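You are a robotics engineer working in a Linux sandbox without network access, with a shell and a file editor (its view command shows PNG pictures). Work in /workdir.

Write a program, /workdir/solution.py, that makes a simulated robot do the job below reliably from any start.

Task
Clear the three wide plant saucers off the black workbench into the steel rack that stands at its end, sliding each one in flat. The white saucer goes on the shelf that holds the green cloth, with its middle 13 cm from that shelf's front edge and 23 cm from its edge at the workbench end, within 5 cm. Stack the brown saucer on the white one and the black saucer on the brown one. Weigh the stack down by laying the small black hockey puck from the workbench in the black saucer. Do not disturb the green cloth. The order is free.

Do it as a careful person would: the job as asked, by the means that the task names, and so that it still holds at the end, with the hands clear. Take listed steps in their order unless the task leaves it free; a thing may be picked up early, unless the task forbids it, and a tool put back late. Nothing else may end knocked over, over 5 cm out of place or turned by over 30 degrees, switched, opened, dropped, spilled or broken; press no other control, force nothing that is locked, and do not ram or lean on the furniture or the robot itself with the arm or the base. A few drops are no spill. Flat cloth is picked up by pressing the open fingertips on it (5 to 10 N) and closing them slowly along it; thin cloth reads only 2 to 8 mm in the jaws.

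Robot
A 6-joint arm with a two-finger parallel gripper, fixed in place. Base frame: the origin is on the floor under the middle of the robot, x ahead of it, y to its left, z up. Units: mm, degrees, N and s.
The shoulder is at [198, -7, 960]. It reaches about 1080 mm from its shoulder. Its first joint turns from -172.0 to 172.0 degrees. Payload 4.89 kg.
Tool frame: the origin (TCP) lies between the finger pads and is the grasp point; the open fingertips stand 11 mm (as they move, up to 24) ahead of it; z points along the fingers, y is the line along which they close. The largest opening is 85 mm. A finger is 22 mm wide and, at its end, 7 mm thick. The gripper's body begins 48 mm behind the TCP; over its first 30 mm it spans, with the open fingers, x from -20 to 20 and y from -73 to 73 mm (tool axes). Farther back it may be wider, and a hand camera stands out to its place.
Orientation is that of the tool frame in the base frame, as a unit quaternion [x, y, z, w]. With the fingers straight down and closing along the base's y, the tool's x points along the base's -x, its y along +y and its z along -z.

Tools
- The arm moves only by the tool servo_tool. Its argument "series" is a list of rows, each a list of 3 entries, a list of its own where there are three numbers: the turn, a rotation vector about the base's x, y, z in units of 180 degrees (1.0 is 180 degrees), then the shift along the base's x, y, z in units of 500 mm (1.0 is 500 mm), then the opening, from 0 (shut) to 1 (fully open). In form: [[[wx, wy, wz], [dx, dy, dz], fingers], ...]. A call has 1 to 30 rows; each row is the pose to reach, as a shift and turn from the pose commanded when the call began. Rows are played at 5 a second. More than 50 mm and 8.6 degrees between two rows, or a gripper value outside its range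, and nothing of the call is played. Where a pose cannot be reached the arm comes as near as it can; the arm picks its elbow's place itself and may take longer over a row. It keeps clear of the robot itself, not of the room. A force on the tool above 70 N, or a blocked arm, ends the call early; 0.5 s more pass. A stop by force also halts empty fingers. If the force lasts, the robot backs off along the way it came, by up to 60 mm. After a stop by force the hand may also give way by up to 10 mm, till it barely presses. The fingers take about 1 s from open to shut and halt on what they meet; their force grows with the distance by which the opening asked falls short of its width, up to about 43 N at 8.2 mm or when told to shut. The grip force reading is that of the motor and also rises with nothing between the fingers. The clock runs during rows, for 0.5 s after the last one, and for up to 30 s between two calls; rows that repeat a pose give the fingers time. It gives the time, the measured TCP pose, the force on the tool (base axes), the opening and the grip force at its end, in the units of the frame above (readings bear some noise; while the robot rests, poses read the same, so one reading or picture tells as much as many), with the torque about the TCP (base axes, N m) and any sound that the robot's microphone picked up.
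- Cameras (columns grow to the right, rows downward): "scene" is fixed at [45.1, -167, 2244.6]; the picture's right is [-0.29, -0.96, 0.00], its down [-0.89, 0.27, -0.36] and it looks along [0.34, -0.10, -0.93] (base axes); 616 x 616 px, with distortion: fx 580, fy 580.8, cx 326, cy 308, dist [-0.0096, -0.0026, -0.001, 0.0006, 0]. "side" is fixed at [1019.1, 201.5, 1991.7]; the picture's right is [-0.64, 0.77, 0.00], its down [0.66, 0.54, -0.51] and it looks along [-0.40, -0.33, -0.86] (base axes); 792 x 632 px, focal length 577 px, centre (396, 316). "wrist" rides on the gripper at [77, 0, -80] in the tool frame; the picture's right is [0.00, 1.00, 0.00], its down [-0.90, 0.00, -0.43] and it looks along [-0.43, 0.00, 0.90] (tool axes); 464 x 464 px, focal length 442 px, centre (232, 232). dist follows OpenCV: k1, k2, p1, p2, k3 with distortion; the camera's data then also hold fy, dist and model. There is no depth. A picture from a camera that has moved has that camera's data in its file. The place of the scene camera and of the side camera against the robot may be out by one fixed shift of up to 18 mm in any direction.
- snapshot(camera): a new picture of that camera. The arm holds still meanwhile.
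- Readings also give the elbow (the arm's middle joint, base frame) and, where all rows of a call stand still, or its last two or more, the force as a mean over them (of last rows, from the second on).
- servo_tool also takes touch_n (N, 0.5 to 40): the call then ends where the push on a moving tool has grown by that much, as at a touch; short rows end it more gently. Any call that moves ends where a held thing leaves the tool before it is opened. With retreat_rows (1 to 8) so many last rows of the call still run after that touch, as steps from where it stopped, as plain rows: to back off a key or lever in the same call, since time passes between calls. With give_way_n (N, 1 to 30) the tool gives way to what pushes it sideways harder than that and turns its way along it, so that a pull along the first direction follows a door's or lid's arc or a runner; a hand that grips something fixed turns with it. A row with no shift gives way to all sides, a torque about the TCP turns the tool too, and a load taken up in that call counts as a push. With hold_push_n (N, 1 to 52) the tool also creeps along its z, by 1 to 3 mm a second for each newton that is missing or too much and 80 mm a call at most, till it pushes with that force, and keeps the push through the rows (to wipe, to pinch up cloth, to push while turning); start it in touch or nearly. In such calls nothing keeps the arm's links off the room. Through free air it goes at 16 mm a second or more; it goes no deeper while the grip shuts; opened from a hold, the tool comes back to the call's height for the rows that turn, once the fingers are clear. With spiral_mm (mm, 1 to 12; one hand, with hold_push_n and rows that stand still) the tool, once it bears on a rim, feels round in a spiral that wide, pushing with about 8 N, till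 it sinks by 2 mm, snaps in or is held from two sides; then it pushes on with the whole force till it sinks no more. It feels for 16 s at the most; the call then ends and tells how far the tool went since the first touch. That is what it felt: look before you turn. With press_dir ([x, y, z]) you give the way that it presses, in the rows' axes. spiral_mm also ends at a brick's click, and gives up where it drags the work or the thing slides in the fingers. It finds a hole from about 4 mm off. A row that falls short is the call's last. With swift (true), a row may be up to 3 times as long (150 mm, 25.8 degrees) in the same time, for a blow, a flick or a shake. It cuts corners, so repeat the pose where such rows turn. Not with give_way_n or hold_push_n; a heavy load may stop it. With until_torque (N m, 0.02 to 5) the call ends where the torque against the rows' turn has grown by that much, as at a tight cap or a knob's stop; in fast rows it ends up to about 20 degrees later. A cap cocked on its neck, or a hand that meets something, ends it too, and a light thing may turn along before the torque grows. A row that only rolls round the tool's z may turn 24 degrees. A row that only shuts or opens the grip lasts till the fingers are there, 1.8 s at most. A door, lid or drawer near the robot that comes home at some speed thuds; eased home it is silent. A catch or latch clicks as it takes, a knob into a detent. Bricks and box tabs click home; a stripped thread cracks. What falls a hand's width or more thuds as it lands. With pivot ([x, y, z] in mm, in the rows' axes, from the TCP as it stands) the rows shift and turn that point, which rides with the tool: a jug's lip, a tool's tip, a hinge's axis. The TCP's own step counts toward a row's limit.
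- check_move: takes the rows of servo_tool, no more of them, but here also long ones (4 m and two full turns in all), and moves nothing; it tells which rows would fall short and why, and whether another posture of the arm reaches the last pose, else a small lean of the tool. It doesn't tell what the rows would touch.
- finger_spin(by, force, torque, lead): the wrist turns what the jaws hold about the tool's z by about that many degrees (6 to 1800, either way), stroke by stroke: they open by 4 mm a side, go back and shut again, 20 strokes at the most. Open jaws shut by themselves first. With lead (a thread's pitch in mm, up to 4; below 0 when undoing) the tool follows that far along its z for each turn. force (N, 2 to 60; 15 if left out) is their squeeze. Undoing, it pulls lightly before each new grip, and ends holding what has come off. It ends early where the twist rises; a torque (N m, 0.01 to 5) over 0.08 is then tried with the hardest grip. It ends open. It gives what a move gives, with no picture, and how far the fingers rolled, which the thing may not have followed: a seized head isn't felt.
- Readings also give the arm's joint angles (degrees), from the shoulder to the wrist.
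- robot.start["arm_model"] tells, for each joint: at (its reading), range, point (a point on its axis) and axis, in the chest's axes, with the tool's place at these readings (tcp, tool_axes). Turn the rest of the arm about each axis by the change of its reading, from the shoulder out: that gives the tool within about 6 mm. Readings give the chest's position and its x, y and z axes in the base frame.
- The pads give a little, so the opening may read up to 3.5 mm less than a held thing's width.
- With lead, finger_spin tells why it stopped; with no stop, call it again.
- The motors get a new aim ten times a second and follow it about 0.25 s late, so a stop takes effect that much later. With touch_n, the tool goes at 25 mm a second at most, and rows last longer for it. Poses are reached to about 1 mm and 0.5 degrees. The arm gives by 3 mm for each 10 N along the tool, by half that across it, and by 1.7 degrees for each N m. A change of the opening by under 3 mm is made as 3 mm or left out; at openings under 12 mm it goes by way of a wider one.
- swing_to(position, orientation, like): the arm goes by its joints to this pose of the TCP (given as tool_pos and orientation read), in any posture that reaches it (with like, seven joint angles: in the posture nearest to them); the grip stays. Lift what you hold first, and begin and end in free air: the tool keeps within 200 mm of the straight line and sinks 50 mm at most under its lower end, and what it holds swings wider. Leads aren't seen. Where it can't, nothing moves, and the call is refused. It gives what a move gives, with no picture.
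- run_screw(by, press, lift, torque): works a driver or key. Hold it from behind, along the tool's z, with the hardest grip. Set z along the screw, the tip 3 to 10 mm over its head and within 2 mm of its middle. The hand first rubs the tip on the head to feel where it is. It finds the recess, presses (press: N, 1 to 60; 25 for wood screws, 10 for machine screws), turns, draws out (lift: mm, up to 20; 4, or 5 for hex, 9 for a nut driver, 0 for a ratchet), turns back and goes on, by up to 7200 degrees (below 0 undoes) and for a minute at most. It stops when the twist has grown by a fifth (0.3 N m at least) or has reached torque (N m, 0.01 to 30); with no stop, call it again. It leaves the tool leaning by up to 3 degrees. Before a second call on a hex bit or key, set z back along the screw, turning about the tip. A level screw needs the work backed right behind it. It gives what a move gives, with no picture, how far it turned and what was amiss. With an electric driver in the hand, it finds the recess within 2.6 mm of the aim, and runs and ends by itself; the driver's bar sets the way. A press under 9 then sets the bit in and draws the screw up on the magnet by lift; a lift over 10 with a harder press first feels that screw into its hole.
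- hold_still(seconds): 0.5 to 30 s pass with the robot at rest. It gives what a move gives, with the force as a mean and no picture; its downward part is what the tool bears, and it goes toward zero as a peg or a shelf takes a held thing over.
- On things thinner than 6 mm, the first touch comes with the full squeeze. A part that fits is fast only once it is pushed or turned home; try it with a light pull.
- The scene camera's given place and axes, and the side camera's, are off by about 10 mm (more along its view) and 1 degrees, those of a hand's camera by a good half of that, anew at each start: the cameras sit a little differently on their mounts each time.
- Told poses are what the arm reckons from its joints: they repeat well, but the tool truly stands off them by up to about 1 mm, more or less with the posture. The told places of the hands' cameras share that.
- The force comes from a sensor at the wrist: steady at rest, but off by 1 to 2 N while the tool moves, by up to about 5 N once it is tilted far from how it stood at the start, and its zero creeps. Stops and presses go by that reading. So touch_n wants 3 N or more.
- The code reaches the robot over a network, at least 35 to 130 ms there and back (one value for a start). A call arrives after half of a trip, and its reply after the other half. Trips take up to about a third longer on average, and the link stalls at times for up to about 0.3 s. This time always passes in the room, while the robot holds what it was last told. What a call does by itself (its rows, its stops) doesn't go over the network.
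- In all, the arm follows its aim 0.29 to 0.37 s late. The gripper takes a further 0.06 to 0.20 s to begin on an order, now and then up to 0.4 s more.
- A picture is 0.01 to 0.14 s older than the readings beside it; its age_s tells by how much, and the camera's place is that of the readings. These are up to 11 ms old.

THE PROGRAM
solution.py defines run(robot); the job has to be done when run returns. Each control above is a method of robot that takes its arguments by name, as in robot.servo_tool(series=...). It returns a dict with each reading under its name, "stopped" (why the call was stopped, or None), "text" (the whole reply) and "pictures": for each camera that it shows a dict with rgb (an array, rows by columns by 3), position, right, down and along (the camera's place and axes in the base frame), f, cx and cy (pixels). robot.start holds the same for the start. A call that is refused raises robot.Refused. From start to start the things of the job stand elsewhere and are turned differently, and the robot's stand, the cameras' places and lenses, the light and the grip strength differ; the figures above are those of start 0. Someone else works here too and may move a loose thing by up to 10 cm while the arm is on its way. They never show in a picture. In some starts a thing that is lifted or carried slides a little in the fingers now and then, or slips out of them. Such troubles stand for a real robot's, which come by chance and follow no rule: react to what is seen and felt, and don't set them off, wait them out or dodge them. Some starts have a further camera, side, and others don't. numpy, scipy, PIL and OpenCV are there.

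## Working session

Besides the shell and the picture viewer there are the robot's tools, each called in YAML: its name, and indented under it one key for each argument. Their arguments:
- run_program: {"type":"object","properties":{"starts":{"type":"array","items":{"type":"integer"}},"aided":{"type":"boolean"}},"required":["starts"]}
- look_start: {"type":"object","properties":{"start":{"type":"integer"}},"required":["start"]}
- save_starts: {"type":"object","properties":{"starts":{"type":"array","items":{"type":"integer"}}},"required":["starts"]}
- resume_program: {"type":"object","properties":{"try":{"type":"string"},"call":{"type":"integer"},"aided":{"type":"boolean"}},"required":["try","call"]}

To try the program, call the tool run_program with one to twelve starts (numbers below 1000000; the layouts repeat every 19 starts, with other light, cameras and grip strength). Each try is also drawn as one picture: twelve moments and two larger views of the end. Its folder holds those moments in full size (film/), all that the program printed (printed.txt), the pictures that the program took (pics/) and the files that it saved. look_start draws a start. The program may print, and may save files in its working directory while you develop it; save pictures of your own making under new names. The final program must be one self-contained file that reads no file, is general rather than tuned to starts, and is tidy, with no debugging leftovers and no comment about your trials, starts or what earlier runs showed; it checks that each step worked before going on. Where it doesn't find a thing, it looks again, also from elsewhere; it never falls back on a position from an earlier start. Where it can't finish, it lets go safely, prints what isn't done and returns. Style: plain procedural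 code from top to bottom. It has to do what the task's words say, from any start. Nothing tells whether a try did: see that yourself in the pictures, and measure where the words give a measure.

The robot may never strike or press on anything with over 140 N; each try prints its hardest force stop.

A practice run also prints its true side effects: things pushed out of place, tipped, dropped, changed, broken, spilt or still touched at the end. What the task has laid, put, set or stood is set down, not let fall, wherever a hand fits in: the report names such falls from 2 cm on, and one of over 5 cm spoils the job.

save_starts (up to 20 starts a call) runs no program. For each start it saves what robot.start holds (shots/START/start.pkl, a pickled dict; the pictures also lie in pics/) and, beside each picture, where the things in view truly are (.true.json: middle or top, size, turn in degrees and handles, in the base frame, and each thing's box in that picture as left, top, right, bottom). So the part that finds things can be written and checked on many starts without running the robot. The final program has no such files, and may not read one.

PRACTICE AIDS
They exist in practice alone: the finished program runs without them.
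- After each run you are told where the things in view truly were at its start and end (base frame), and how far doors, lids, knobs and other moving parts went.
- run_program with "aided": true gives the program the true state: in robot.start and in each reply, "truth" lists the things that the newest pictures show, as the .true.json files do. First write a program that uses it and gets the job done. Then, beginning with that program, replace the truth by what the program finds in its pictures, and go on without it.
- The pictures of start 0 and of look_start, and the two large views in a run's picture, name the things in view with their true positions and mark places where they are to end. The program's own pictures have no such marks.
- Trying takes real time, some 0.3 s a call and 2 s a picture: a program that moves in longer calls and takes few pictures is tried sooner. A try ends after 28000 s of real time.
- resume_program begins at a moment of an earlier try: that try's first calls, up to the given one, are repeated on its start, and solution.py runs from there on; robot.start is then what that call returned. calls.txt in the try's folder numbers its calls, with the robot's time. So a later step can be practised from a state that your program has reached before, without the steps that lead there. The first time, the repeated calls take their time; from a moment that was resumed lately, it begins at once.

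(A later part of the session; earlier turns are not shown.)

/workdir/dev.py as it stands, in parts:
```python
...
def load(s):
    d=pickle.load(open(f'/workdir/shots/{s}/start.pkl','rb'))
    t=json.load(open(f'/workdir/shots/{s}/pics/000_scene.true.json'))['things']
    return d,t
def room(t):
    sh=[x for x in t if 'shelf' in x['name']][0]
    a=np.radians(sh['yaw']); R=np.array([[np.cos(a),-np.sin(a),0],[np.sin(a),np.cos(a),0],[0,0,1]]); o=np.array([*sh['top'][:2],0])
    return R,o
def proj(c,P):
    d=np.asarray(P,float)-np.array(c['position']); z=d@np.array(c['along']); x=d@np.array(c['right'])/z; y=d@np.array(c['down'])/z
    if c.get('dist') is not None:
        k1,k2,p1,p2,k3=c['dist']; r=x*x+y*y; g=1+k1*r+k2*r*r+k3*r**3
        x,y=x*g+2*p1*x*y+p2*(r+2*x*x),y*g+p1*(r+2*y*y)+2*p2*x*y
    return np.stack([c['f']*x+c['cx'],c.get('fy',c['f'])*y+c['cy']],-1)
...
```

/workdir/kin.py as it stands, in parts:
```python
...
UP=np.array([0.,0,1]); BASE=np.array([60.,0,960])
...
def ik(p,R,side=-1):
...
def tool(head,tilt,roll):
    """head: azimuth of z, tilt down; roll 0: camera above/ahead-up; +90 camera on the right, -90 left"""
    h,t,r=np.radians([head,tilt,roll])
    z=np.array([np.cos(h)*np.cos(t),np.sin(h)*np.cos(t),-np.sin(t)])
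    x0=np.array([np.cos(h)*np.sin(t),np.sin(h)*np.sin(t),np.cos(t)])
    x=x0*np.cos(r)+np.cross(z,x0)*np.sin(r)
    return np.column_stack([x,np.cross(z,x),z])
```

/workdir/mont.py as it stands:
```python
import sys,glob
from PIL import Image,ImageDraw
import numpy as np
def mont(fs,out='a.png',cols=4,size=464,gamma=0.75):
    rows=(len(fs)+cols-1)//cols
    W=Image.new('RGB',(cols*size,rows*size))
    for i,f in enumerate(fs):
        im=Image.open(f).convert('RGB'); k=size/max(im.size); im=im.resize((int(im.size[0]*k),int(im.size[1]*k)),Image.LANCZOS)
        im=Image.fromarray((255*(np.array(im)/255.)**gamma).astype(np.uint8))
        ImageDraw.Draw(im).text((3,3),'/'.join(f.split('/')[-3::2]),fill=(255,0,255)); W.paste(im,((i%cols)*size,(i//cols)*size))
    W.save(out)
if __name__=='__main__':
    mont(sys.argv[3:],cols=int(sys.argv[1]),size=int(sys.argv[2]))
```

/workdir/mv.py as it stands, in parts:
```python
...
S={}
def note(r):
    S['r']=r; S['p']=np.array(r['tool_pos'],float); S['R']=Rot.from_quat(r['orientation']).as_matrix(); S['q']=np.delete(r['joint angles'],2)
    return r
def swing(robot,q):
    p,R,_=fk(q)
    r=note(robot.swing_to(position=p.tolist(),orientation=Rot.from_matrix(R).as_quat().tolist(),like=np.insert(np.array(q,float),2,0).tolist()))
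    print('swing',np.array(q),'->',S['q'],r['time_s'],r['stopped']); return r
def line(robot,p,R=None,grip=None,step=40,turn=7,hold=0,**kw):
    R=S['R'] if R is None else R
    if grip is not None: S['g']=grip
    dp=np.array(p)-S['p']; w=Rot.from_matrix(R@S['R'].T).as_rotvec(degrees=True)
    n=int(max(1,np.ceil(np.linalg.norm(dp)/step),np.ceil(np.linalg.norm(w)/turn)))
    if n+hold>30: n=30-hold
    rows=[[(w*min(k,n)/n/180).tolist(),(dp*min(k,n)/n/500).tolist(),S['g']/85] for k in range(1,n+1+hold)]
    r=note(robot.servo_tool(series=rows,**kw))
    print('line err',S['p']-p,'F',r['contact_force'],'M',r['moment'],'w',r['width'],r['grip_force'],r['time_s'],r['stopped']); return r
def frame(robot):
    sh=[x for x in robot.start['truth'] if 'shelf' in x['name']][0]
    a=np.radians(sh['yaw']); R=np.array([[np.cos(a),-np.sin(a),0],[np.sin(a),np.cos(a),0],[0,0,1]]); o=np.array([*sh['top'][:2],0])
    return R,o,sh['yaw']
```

View /workdir/a.png

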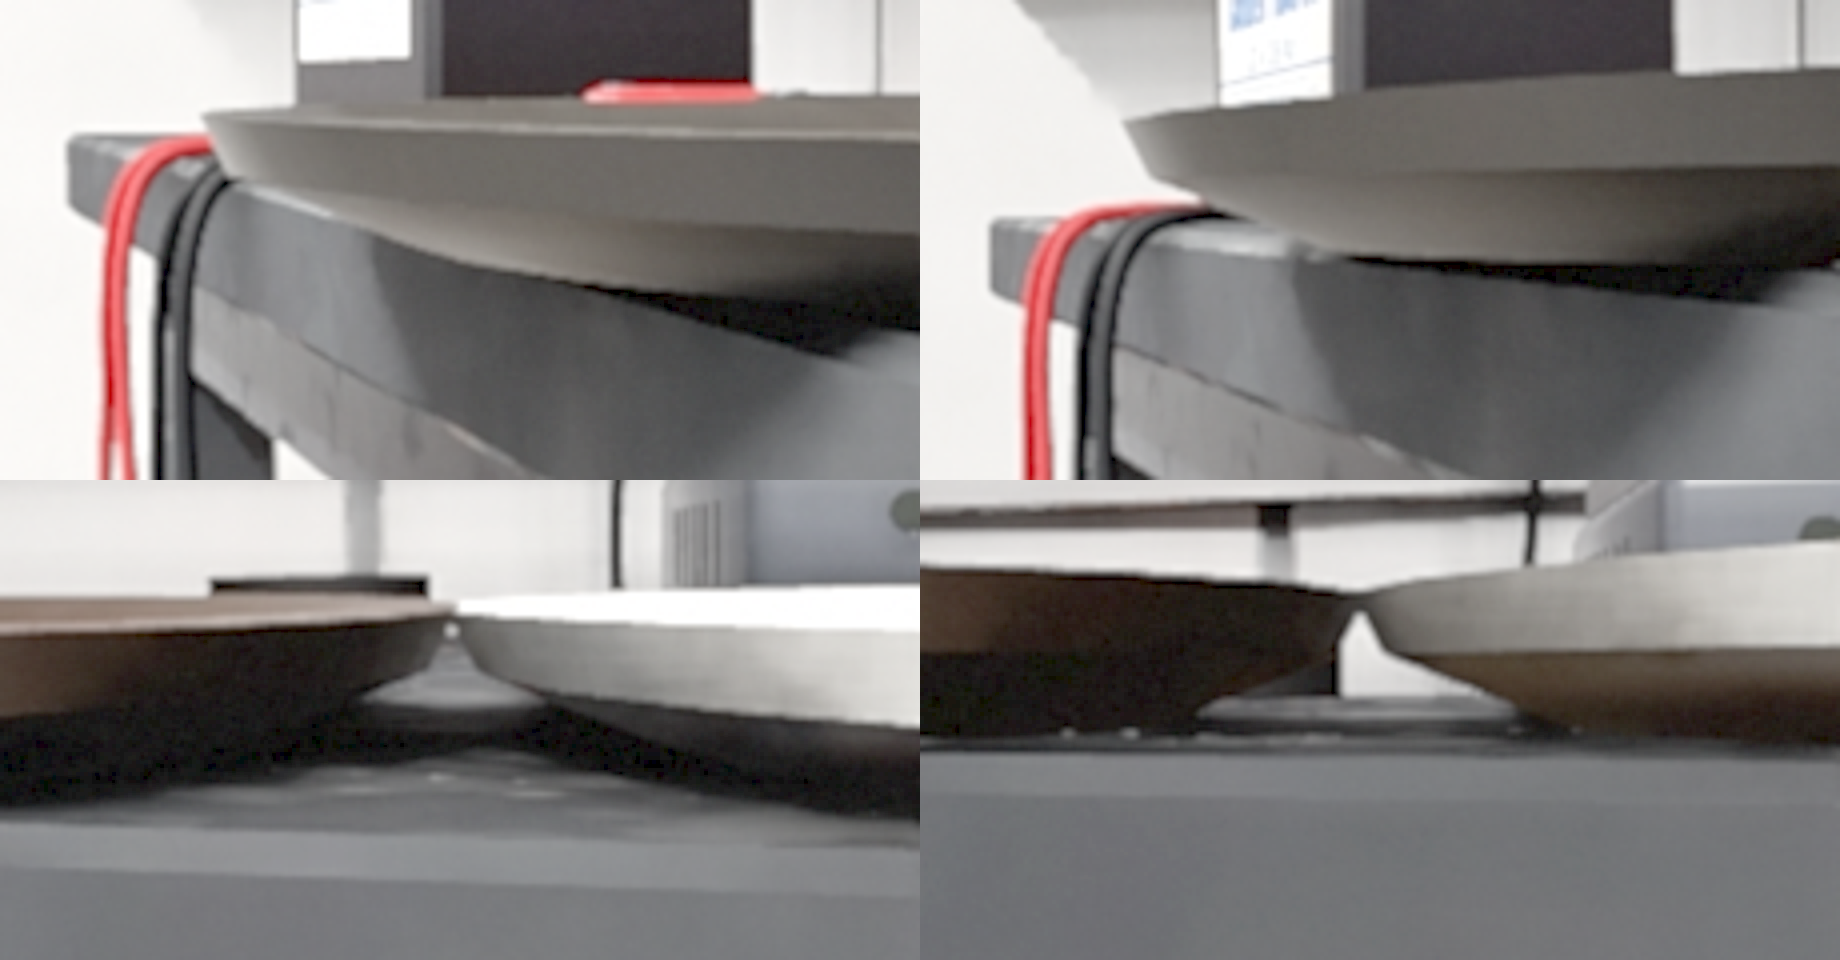

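View /workdir/b.png

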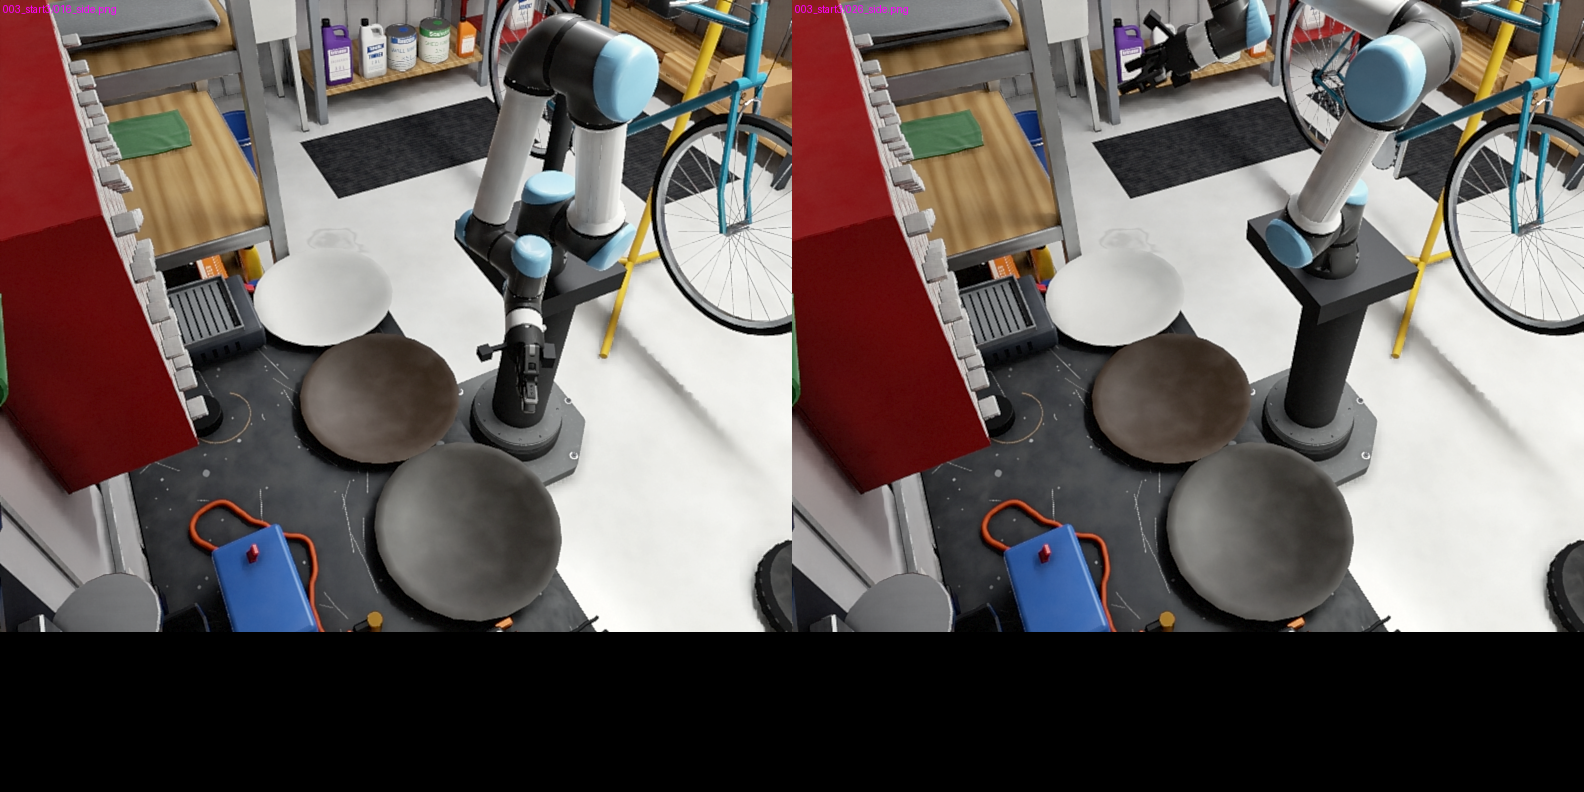

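```bash
cd /workdir; cat > solution.py <<'E'
import sys; sys.path.insert(0,'/workdir')
from mv import *
def show(robot,F,o,cam='scene'):
    r=robot.snapshot(camera=cam)
    for x in r['truth']:
        if 'saucer' in x['name'] or 'puck' in x['name']: print('   ',x['name'],(np.array(x['centre'])-o)@F,x['tilt'],x['yaw'],x['foot_top_z'])
def run(robot):
    note(robot.start); S['g']=85
    F,o,yaw=frame(robot); W=lambda *p:F@np.array(p,float)+o
    a1=yaw+100
    swing(robot,[a1,-15,85,50,40,0])
    swing(robot,[a1,-15,85,10,-40,0])
    swing(robot,[a1,-15,105,-30,-90,0])
    # probe the inside of the brown saucer with the shut fingertips
    T=tool(yaw+110,60,0); e=-np.array([np.cos(np.radians(yaw+110)),np.sin(np.radians(yaw+110)),0]); C=W(-785,-230,880)
    low=24*T[:,2]-11*T[:,0]
    line(robot,C+UP*80-low,T,grip=0,hold=4)
    for r in (-170,0,60,80,95,105,115,125):
        line(robot,C+e*r+UP*30-low)
        x=line(robot,C+e*r-UP*5-low,touch_n=3,step=2)
        print('PROBE',r,(S['p']+low-C)@e,(S['p']+low-C)[2])
        line(robot,C+e*r+UP*30-low)
    line(robot,S['p']+UP*80+e*80)
    T=tool(yaw+110,24,90); z=T[:,2]
    M=C+e*138.2+UP*17.9
    line(robot,M-z*80+UP*80,T,grip=24)
    line(robot,M-z*60,T)
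    robot.snapshot(camera='wrist')
    line(robot,M+z*(18-24),T,touch_n=5,step=5,hold=2)
    robot.snapshot(camera='wrist')
    r=line(robot,S['p'],T,grip=0,hold=5); print(r['text'])
    show(robot,F,o,'wrist')
    line(robot,S['p']+UP*15,T,step=5,hold=3)
    show(robot,F,o,'wrist')
    line(robot,S['p']+UP*40,T,step=10,hold=3)
    show(robot,F,o,'wrist')
    print(robot.hold_still(seconds=10)['text'])
    show(robot,F,o,'wrist');robot.snapshot(camera='side')
E
```

```text
(no output)
```

run_program:
  starts: [3]
  aided: true

```text
start 3: the program ran to its end; ended at 71 s after 43 calls; force stops 0; side effects: plant saucer is still touched; picture: runs/004_start3/film.png
truly, at the start (base frame, mm): plant saucer middle [600.0, -10.0, 891.0], turned 90.0 degrees; car care rack third shelf top [830.0, -510.0, 980.0], turned -90.0 degrees; plant saucer middle [600.0, 275.0, 891.0], turned 90.0 degrees; plant saucer middle [580.0, 560.0, 891.0], turned 90.0 degrees; hockey puck middle [907.0, 178.0, 893.0], turned -14.0 degrees; glass cloth middle [818.0, -647.0, 983.0], its own corners [[911.0, -745.0, 983.0], [916.0, -560.0, 984.0], [730.0, -553.0, 983.0], [725.0, -738.0, 983.0]], 100% lying open; glove dryer switch middle [739.0, -75.0, 916.0], turned to -0.0 degrees (shut 0.0, open 50.0); glove dryer middle [847.0, -20.0, 917.0], turned -90.0 degrees
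truly, at the end (base frame, mm): plant saucer middle [600.0, -10.0, 891.0], turned 90.0 degrees; car care rack third shelf top [830.0, -510.0, 980.0], turned -90.0 degrees; plant saucer middle [597.0, 272.0, 917.0], turned 90.0 degrees; plant saucer middle [580.0, 560.0, 891.0], turned 90.0 degrees; hockey puck middle [907.0, 178.0, 893.0], turned -14.0 degrees; glass cloth middle [818.0, -647.0, 983.0], its own corners [[911.0, -745.0, 983.0], [916.0, -560.0, 984.0], [730.0, -553.0, 983.0], [725.0, -738.0, 983.0]], 100% lying open; glove dryer switch middle [739.0, -75.0, 916.0], turned to -0.0 degrees (shut 0.0, open 50.0)
truly, parts that move: glove dryer switch turns from 0 (shut) to 50 (open) degrees: -0 at the start, -0 to -0 on the way, -0 at the end; inflator switch turns from 0 (shut) to 50 (open) degrees: -0 at the start, -0 to -0 on the way, -0 at the end; axle nuts drawer slides from 0 (shut) to 105 (open) mm: 0 at the start, 0 to 0 on the way, 0 at the end; rack bolts drawer slides from 0 (shut) to 105 (open) mm: 0 at the start, 0 to 0 on the way, 0 at the end
1  0.6  0. ] F [1.0, 0.1, -1.8] M [0.05, -0.01, 0.0] w 0.0 33.6 44.0 None
line err [-0.6 -0.4 -0.8] F [0.5, 0.2, -1.8] M [0.02, -0.07, -0.01] w 0.0 34.0 45.3 None
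line err [ 0.5 -0.   1.1] F [1.4, 0.4, -3.9] M [0.1, -0.49, -0.03] w 24.0 0.1 48.8 None
line err [-0.  -0.3 -0.4] F [2.6, 0.4, -3.9] M [0.11, -0.42, 0.02] w 24.0 0.2 50.2 None
line err [ 0.4  0.3 -0.3] F [1.6, 0.1, -3.5] M [0.1, -0.45, 0.03] w 24.0 0.0 53.6 None
line err [ 0.4 -0.4  2. ] F [1.2, 0.5, -0.9] M [0.21, -1.34, 0.13] w 18.9 45.7 55.6 None
time_s: 55.6
tool_pos: [465.8, 225.8, 902.0]
orientation: [0.682, -0.475, 0.322, -0.453]
contact_force: [1.2, 0.5, -0.9]
mean force: [1.18, 0.58, -0.82]
moment: [0.21, -1.34, 0.13]
width: 18.9
grip_force: 45.7
joint angles: [4.6, -1.0, 0.0, 140.6, 26.4, -76.1, 83.5]
elbow: [52.0, 5.8, 1385.0]
joints allow a turn about the tool's z of: [90.0, -250.0]
chest position: [-0.0, 0.1, 960.1]
chest axes: [[1.0, 0.0, 0.0001], [0.0, 1.0, 0.0], [-0.0001, 0.0, 1.0]]
    plant saucer [-500. -230.  891.] 0 90.0 [880.0, 902.0]
    plant saucer [-785. -230.  891.] 0 90.0 [880.0, 902.0]
    plant saucer [-1070.  -250.   891.] 0 90.0 [880.0, 902.0]
    hockey puck [-688.   77.  893.] 0 -14.0 [880.0, 905.0]
line err [-0.4  0.6 -1.2] F [3.1, 0.4, -2.0] M [0.28, -1.2, -0.08] w 18.0 45.8 57.6 None
    plant saucer [-500. -230.  891.] 0 90.0 [880.0, 902.0]
    plant saucer [-785. -231.  897.] 3 90.0 [878.0, 917.0]
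    plant saucer [-1070.  -250.   891.] 0 90.0 [880.0, 902.0]
    hockey puck [-688.   77.  893.] 0 -14.0 [880.0, 905.0]
line err [-0.4 -0.6 -0.9] F [2.3, 0.0, -5.9] M [0.08, -0.29, 0.05] w 16.8 45.5 59.9 None
    plant saucer [-500. -230.  891.] 0 90.0 [880.0, 902.0]
    plant saucer [-783. -233.  918.] 12 90.0 [873.0, 963.0]
    plant saucer [-1070.  -250.   891.] 0 90.0 [880.0, 902.0]
    hockey puck [-688.   77.  893.] 0 -14.0 [880.0, 905.0]
time_s: 70.5
tool_pos: [465.0, 225.8, 954.8]
orientation: [0.692, -0.486, 0.306, -0.437]
contact_force: [2.2, -0.2, -5.9]
mean force: [2.11, 0.07, -6.04]
moment: [0.1, -0.31, 0.07]
width: 16.8
grip_force: 46.1
joint angles: [4.8, -8.1, 0.0, 134.5, 10.1, -76.3, 83.5]
elbow: [0.0, 2.0, 1381.0]
chest position: [0.1, 0.1, 960.1]
chest axes: [[1.0, 0.0, 0.0], [0.0, 1.0, 0.0], [0.0, 0.0, 1.0]]
    plant saucer [-500. -230.  891.] 0 90.0 [880.0, 902.0]
    plant saucer [-782. -233.  917.] 12 90.0 [872.0, 963.0]
    plant saucer [-1070.  -250.   891.] 0 90.0 [880.0, 902.0]
    hockey puck [-688.   77.  893.] 0 -14.0 [880.0, 905.0]
```

```bash
cd /workdir; grep -B1 PROBE runs/004_start3/printed.txt | cut -c1-150; python3 mont.py 3 600 $(ls runs/004_start3/pics/*wrist.png | tail -6)
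```

```text
line err [ 0.3 -0.3  4.3] F [0.9, 0.2, -0.6] M [0.02, -0.02, 0.01] w 0.0 33.5 15.0 stopped in row 18: the force on the tool changed by as much as was 
PROBE -170 -170.15839502587207 -0.6846096908265054
--
line err [-0.3  0.4 26.5] F [0.6, 0.6, 0.1] M [-0.06, -0.02, -0.04] w 0.0 33.5 19.7 stopped in row 7: the force on the tool changed by as much as was 
PROBE 0 0.10628831300249349 21.515390309173426
--
line err [ 0.   0.1 26.5] F [1.1, 1.0, -0.9] M [-0.07, -0.05, -0.04] w 0.0 33.5 23.7 stopped in row 7: the force on the tool changed by as much as was
PROBE 60 59.97126533459848 21.515390309173426
--
line err [-0.1 -0.2 26.4] F [0.4, -0.1, -0.9] M [0.04, -0.06, 0.02] w 0.0 33.0 27.6 stopped in row 7: the force on the tool changed by as much as was 
PROBE 80 80.15979888506438 21.415390309173517
--
line err [ 0.1  0.1 26.5] F [0.7, 0.2, -0.4] M [-0.01, -0.01, -0.02] w 0.0 33.6 31.4 stopped in row 7: the force on the tool changed by as much as was
PROBE 95 94.86322300195162 21.515390309173426
--
line err [-0.3 -0.4 26.4] F [0.5, 0.4, -0.5] M [0.0, -0.06, -0.02] w 0.0 33.8 35.3 stopped in row 7: the force on the tool changed by as much as was a
PROBE 105 105.44029125895621 21.415390309173517
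--
line err [ 0.4  0.2 26.5] F [1.1, 0.9, -1.1] M [-0.07, -0.02, -0.04] w 0.0 33.4 39.1 stopped in row 7: the force on the tool changed by as much as was
PROBE 115 114.57327346110549 21.515390309173426
--
line err [-0.6 -0.4 26.6] F [-0.4, -0.3, 1.3] M [0.01, -0.06, -0.02] w 0.0 33.2 43.0 stopped in row 7: the force on the tool changed by as much as was
PROBE 125 125.71415729058158 21.61539030917345
```

View /workdir/a.png

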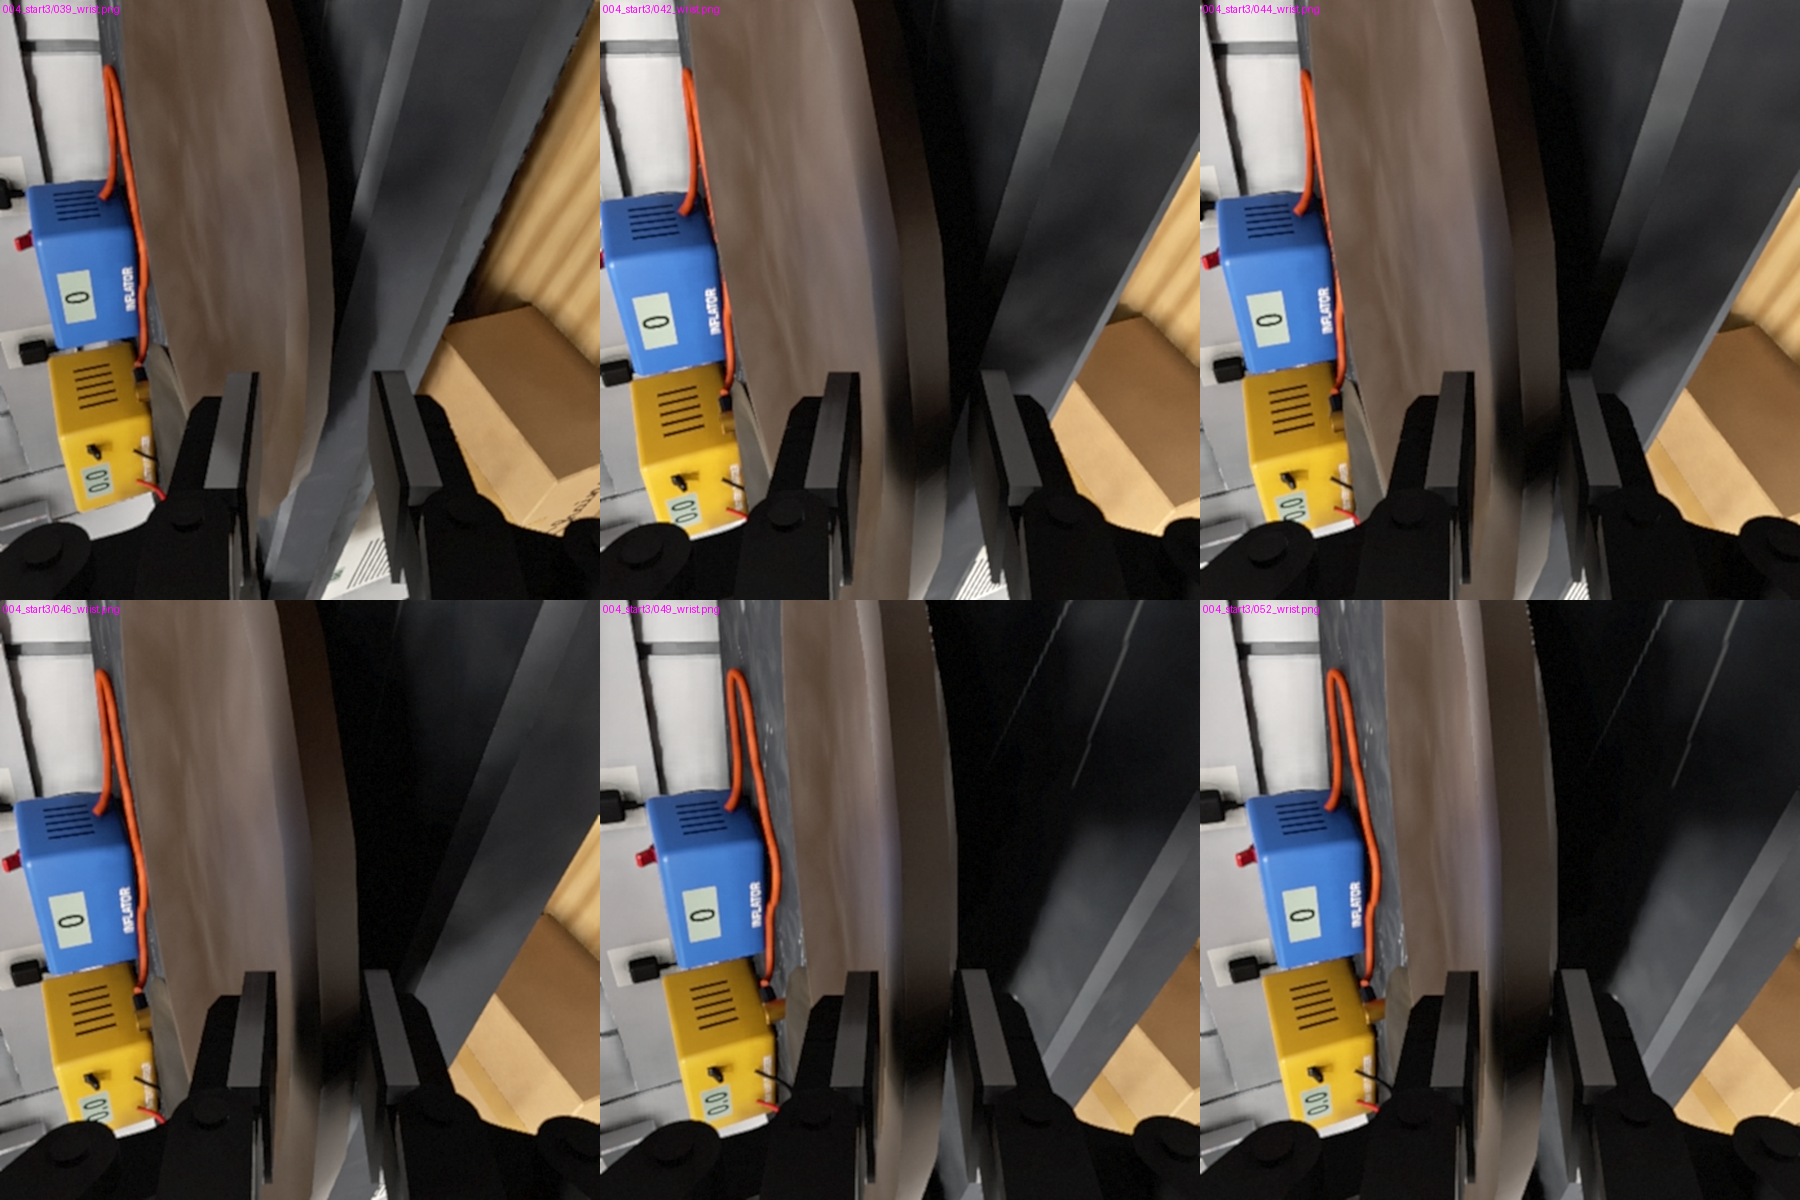

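```bash
cd /workdir; cat > t2.py <<'E'
from dev import *
def box(im,c,lo,hi,R=np.eye(3),o=np.zeros(3),col=(0,255,0),k=1):
    import itertools
    V=np.array(list(itertools.product(*zip(lo,hi))),float)
    for i in range(8):
        for j in (1,2,4):
            if not i&j:
                P=np.linspace(V[i],V[i|j],30)@R.T+o
                P=P[(P-c['position'])@c['along']>100]
                if len(P)>1: cv2.polylines(im,[(proj(c,P)*k*16).astype(np.int32)],False,col,1,cv2.LINE_AA,4)
ims=[]
for s,n in [(8,'side'),(11,'scene'),(11,'side'),(9,'side')]:
    d,t=load(s);R,o=room(t);c=d['pictures'][n];k=1.25
    im=cv2.resize((255*(c['rgb']/255.)**0.6).astype(np.uint8),None,fx=k,fy=k)
    box(im,c,(-165,-25,800),(-115,25,1600),k=k); box(im,c,(-180,-150,750),(160,150,797),k=k); box(im,c,(-170,-110,1600),(-40,110,1700),k=k)
    box(im,c,(-340,-210,0),(-300,-170,1800),R,o,(255,0,255),k); box(im,c,(300,-210,0),(340,-170,1800),R,o,(255,0,255),k)
    box(im,c,(-340,-210,1315),(340,210,1360),R,o,(0,255,255),k); box(im,c,(-340,-210,935),(340,210,980),R,o,(0,255,255),k)
    box(im,c,(-1000,140,1200),(-490,270,1600),R,o,(255,255,0),k)
    W=np.zeros((790,990,3),np.uint8); W[:im.shape[0],:im.shape[1]]=im; ims.append(W)
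Image.fromarray(np.vstack([np.hstack(ims[:2]),np.hstack(ims[2:])])).save('a.png')
E
python3 t2.py
```

```text
(no output)
```

View /workdir/a.png

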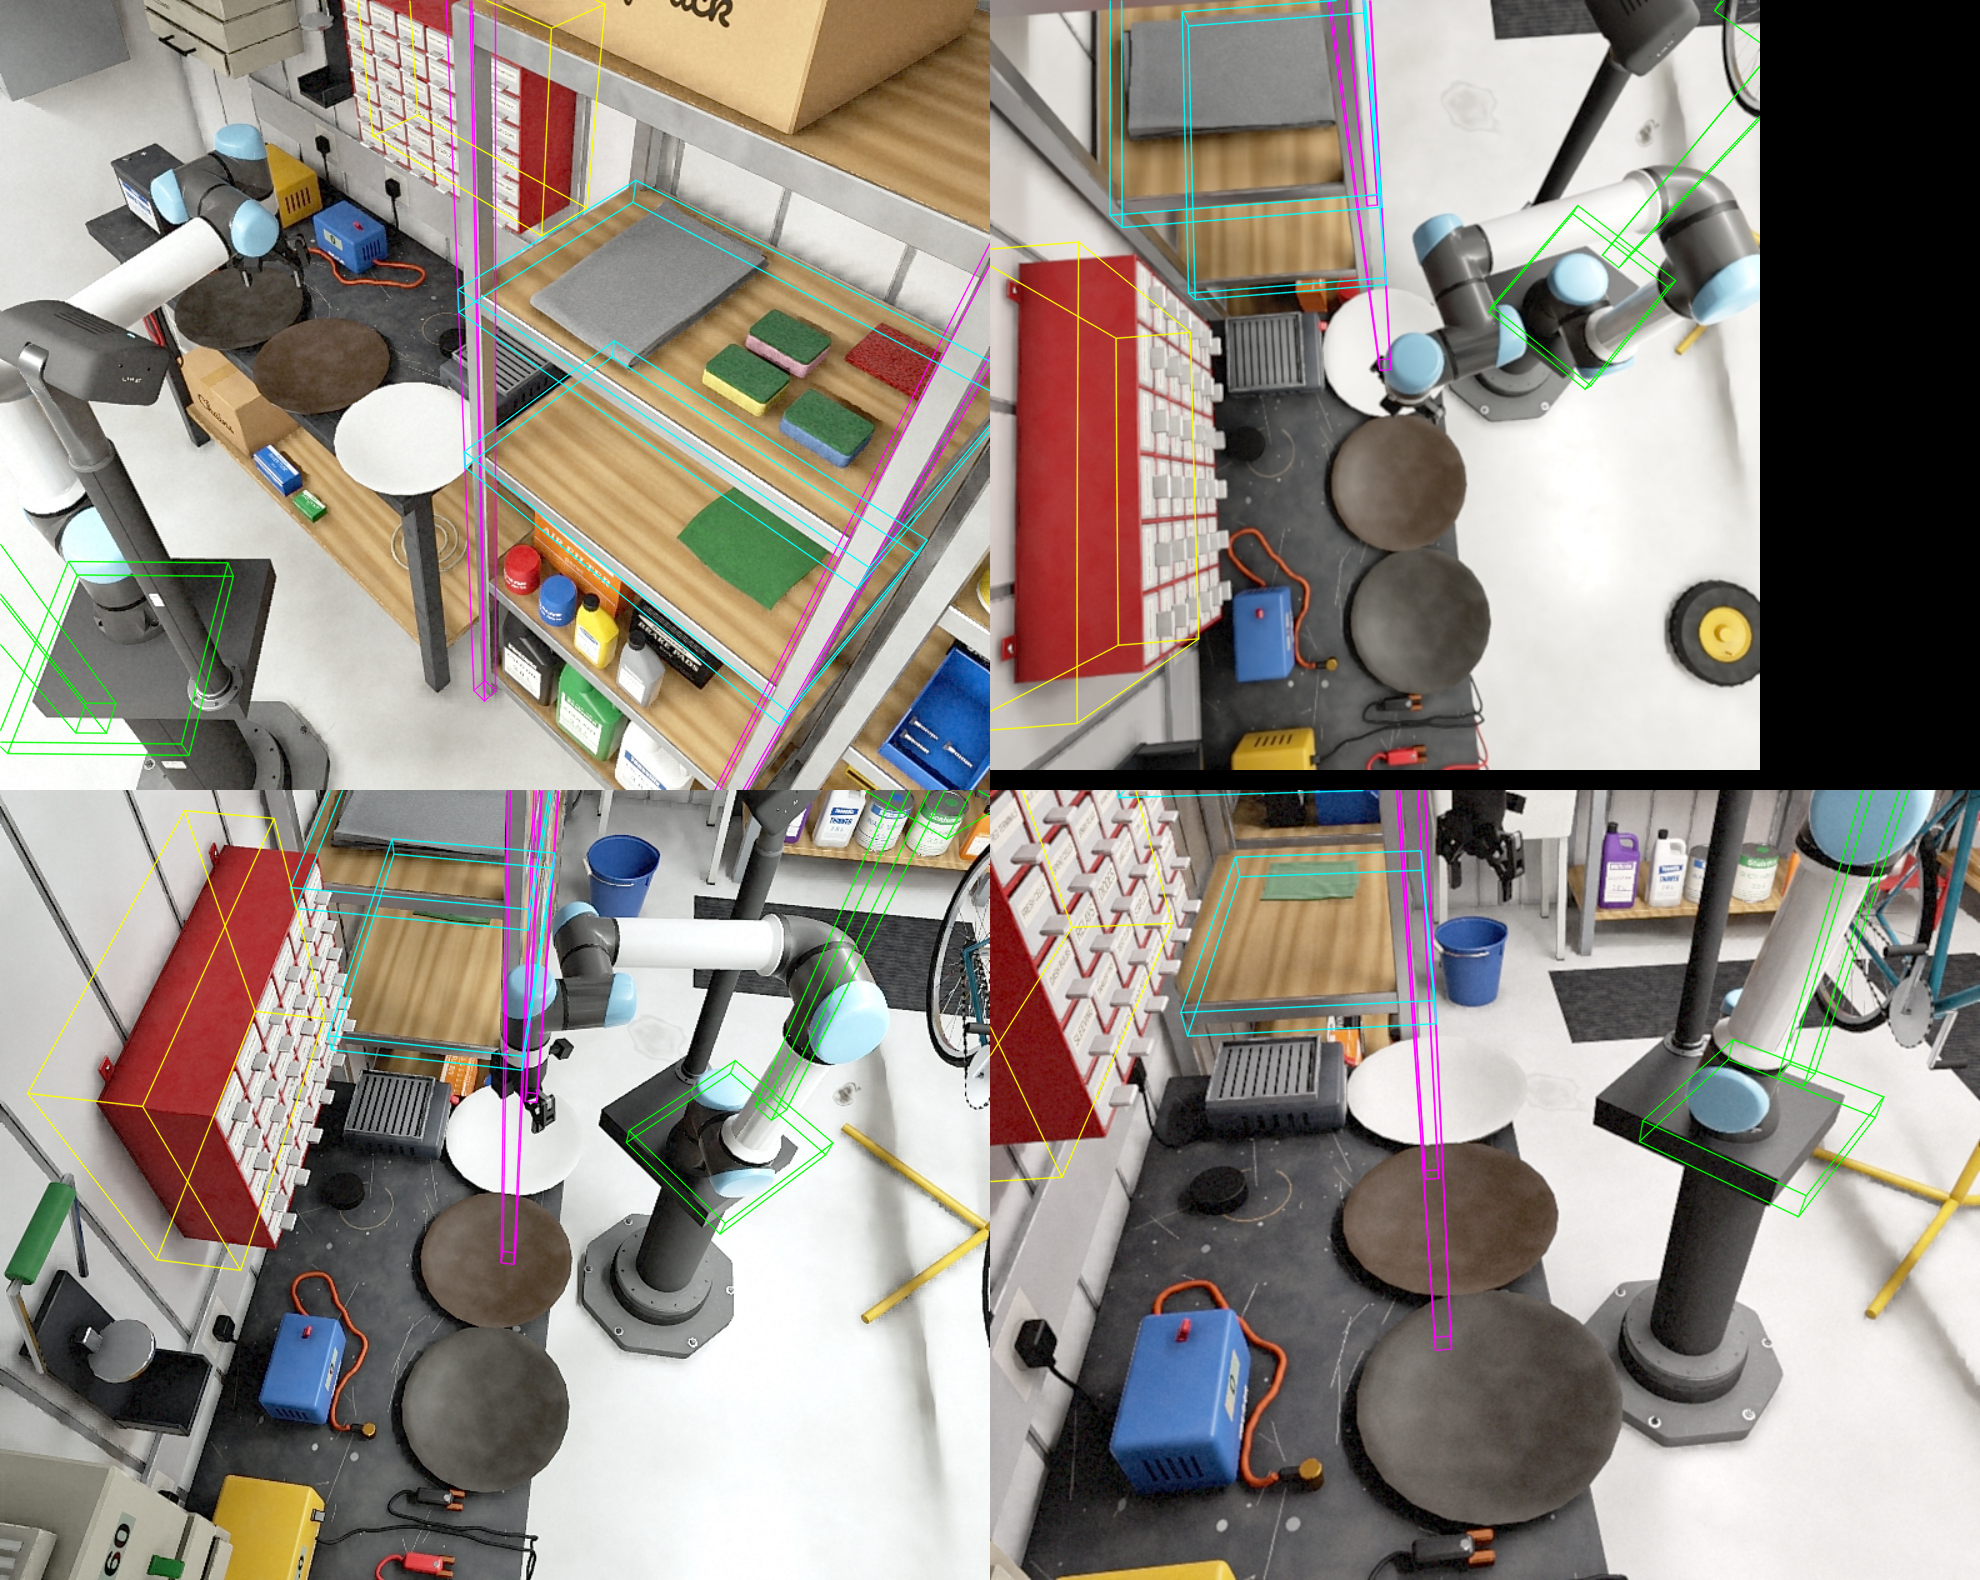

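```bash
cd /workdir; cat > t3.py <<'E'
from dev import *
np.set_printoptions(precision=0,suppress=True)
def ray(s,n,u,v):
    d,t=load(s);c=d['pictures'][n]
    r=c['along']+c['right']*(u-c['cx'])/c['f']+c['down']*(v-c['cy'])/c['f']; return c['position'],r/np.linalg.norm(r)
def tri(L):
    A=np.zeros((3,3));b=np.zeros(3);rs=[ray(*l) for l in L]
    for o,r in rs: M=np.eye(3)-np.outer(r,r);A+=M;b+=M@o
    p=np.linalg.solve(A,b); return p,[round(np.linalg.norm(np.cross(p-o,r))) for o,r in rs]
k=1.25
print('mast foot',tri([(8,'side',212/k,690/k),(11,'side',692/k,282/k),(9,'side',695/k,257/k)]))
print('collar',tri([(8,'side',92/k,458/k),(11,'side',765/k,62/k),(11,'scene',622/k,75/k)]))
print('head',tri([(8,'side',90/k,350/k),(11,'scene',650/k,15/k),(0,'scene',395,585)]))
def onz(s,n,u,v,z):
    o,r=ray(s,n,u,v);return o+r*(z-o[2])/r[2]
for uv in [(275,560),(33,715),(245,718)]: print(onz(8,'side',uv[0]/k,uv[1]/k,797))
for uv in [(605,305),(783,378),(853,305)]: print(onz(9,'side',uv[0]/k,uv[1]/k,797))
for s,uv in [(0,(320,533)),(0,(472,570)),(0,(310,560))]: print([onz(s,'scene',*uv,z) for z in (1600,1700)])
for s,uv in [(17,(65*1.232,362*1.232)),(18,(63*1.232,316*1.232)),(10,(92*1.232,396*1.232)),(12,(388*1.232,185*1.232)),(15,(375*1.232,168*1.232))]: print(s,onz(s,'scene',*uv,800))
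E
python3 t3.py; python3 mont.py 3 616 shots/{0,6,9}/pics/000_scene.png shots/12/pics/000_side.png shots/14/pics/000_scene.png shots/15/pics/000_side.png
```

```text
mast foot (array([ -83., -190.,  799.]), [13, 9, 15])
collar (array([ -69., -181., 1391.]), [12, 7, 17])
head (array([ -34., -206., 1534.]), [3, 16, 19])
[ 166. -238.  797.]
[-135.  106.  797.]
[-137. -244.  797.]
[ 151. -256.  797.]
[132.  82. 797.]
[-137.   92.  797.]
[array([  45., -160., 1600.]), array([  45., -161., 1700.])]
[array([ -33., -298., 1600.]), array([ -21., -278., 1700.])]
[array([  23., -143., 1600.]), array([  26., -147., 1700.])]
17 [ -32. -119.  800.]
18 [ -42. -172.  800.]
10 [ -64. -181.  800.]
12 [ -62. -188.  800.]
15 [-121. -195.  800.]
```

View /workdir/a.png

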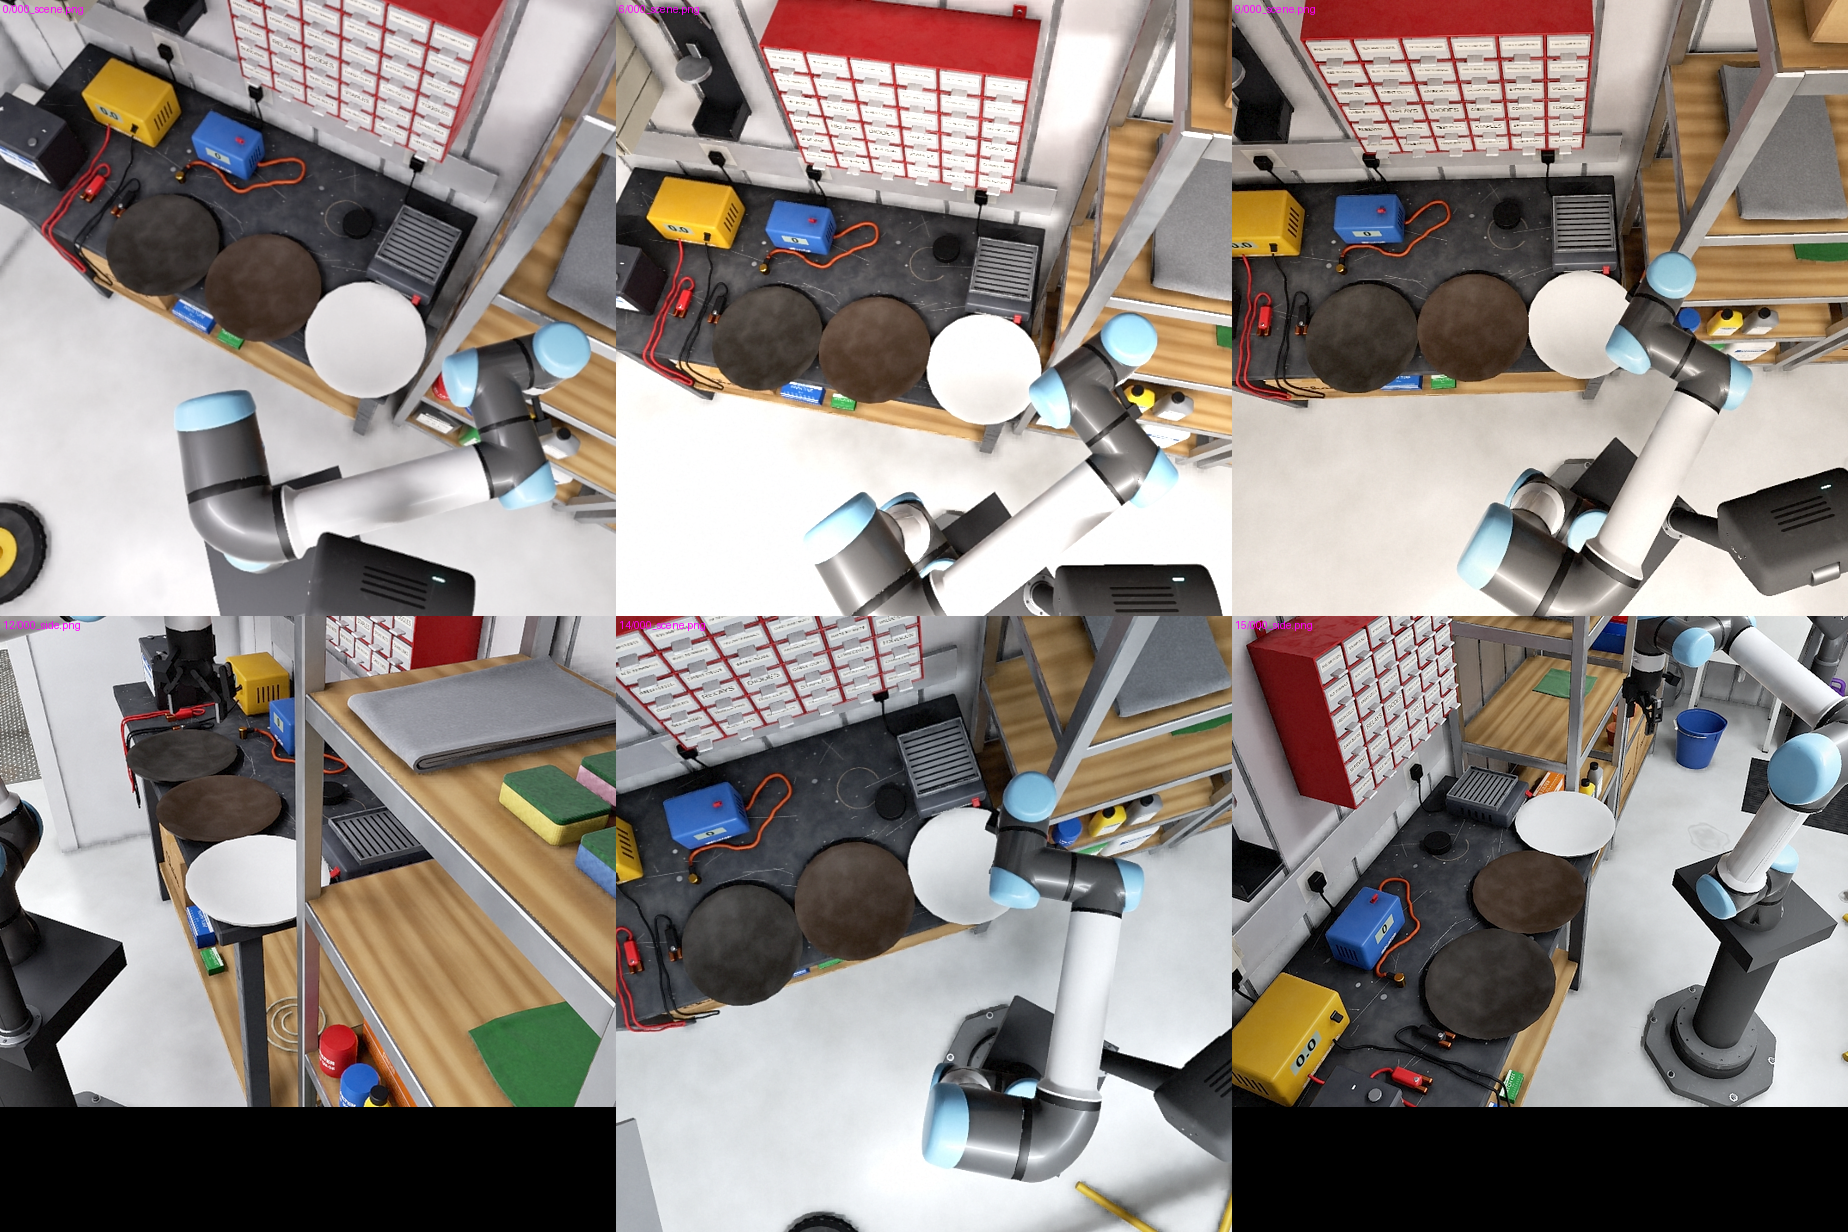

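```bash
cd /workdir; python3 - <<'E'
s=open('mv.py').read()
s=s.replace("print('line err',S['p']-p,'F',r['contact_force'],'M',r['moment'],'w',r['width'],r['grip_force'],r['time_s'],r['stopped']); return r","S.get('quiet') or print('line err',S['p']-p,'F',r['contact_force'],'M',r['moment'],'w',r['width'],r['grip_force'],r['time_s'],(r['stopped'] or '')[:20]); return r")
s=s.replace("print('swing',np.array(q),'->',S['q'],r['time_s'],r['stopped']); return r","return r")
s+='''
def show(robot,F,o,cam='wrist'):
    r=robot.snapshot(camera=cam)
    print('   ',[(((np.array(x['centre'])-o)@F).round().astype(int).tolist(),x['tilt']) for x in r['truth'] if 'saucer' in x['name']])
def hd(a): return np.array([np.cos(np.radians(a)),np.sin(np.radians(a)),0])
'''
open('mv.py','w').write(s)
E
cat > solution.py <<'E'
import sys; sys.path.insert(0,'/workdir')
from mv import *
def run(robot):
    note(robot.start); S['g']=85
    F,o,yaw=frame(robot); W=lambda *p:F@np.array(p,float)+o; L=lambda p:(p-o)@F
    a1=yaw+110
    swing(robot,[a1,-15,85,50,40,0])
    swing(robot,[a1,-15,85,10,-40,0])
    swing(robot,[a1,-15,105,-30,-90,0])
    T=tool(yaw+90,0,90); S['quiet']=1
    swing(robot,ik(W(-920,-400,1000),T))
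    line(robot,W(-920,-390,872),T,grip=0,hold=2)
    line(robot,W(-920,-350,872),T,touch_n=3,step=2); edge=L(S['p'])[1]; print('edge tcp',L(S['p']))
    line(robot,W(-920,-390,872),T); line(robot,W(-920,-390,915),T)
    for s in (2,5,8,12,16,20,26,32,38):
        line(robot,W(-920,edge+s,915),T)
        line(robot,W(-920,edge+s,880),T,touch_n=3,step=2); print('depth',s,L(S['p'])[2]-880)
        line(robot,W(-920,edge+s,915),T)
    line(robot,W(-920,-400,915),T); S['quiet']=0
    C=W(-1070,-250,880); z=T[:,2]
    for s in (12,22,32):
        print('--- s',s)
        C=[np.array(x['centre'],float) for x in robot.snapshot(camera='scene')['truth'] if 'saucer' in x['name']][2]; C[2]=880
        h=22-(8+(s-4)*.445)/2
        line(robot,C-z*190+UP*h,T,grip=32,hold=2)
        line(robot,C-z*(140+23-s)+UP*h,T,touch_n=5,step=5,hold=2)
        line(robot,S['p'],T,grip=0,hold=5); show(robot,F,o)
        p=S['p'].copy()
        line(robot,p+UP*50,T,step=10,hold=3); show(robot,F,o)
        r=robot.hold_still(seconds=20); print(r['width'],r['mean force'],r['moment']); show(robot,F,o)
        line(robot,p,T,step=10); line(robot,p,T,grip=32,hold=3); line(robot,p-z*50,T); show(robot,F,o)
    line(robot,S['p']+UP*150,T)
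    T=tool(yaw+100,45,0); C=W(-785,-230,902); low=23*T[:,2]-11*T[:,0]
    swing(robot,ik(C+UP*100-low,T)); line(robot,C+UP*10-low,T,grip=0,hold=3)
    line(robot,C-UP*5-low,T,touch_n=4,step=2)
    line(robot,S['p']-UP*1+F@[0,-30,0],T,step=5); show(robot,F,o)
    line(robot,S['p']+UP*100,T); show(robot,F,o)
    for dp in ([-400,0,0],[0,0,-600],[900,0,0]):
        r=robot.check_move(series=[[[0,0,0],(np.array(dp)*k/3/500).tolist(),1] for k in (1,2,3)]); print(r)
E
```

```text
(no output)
```

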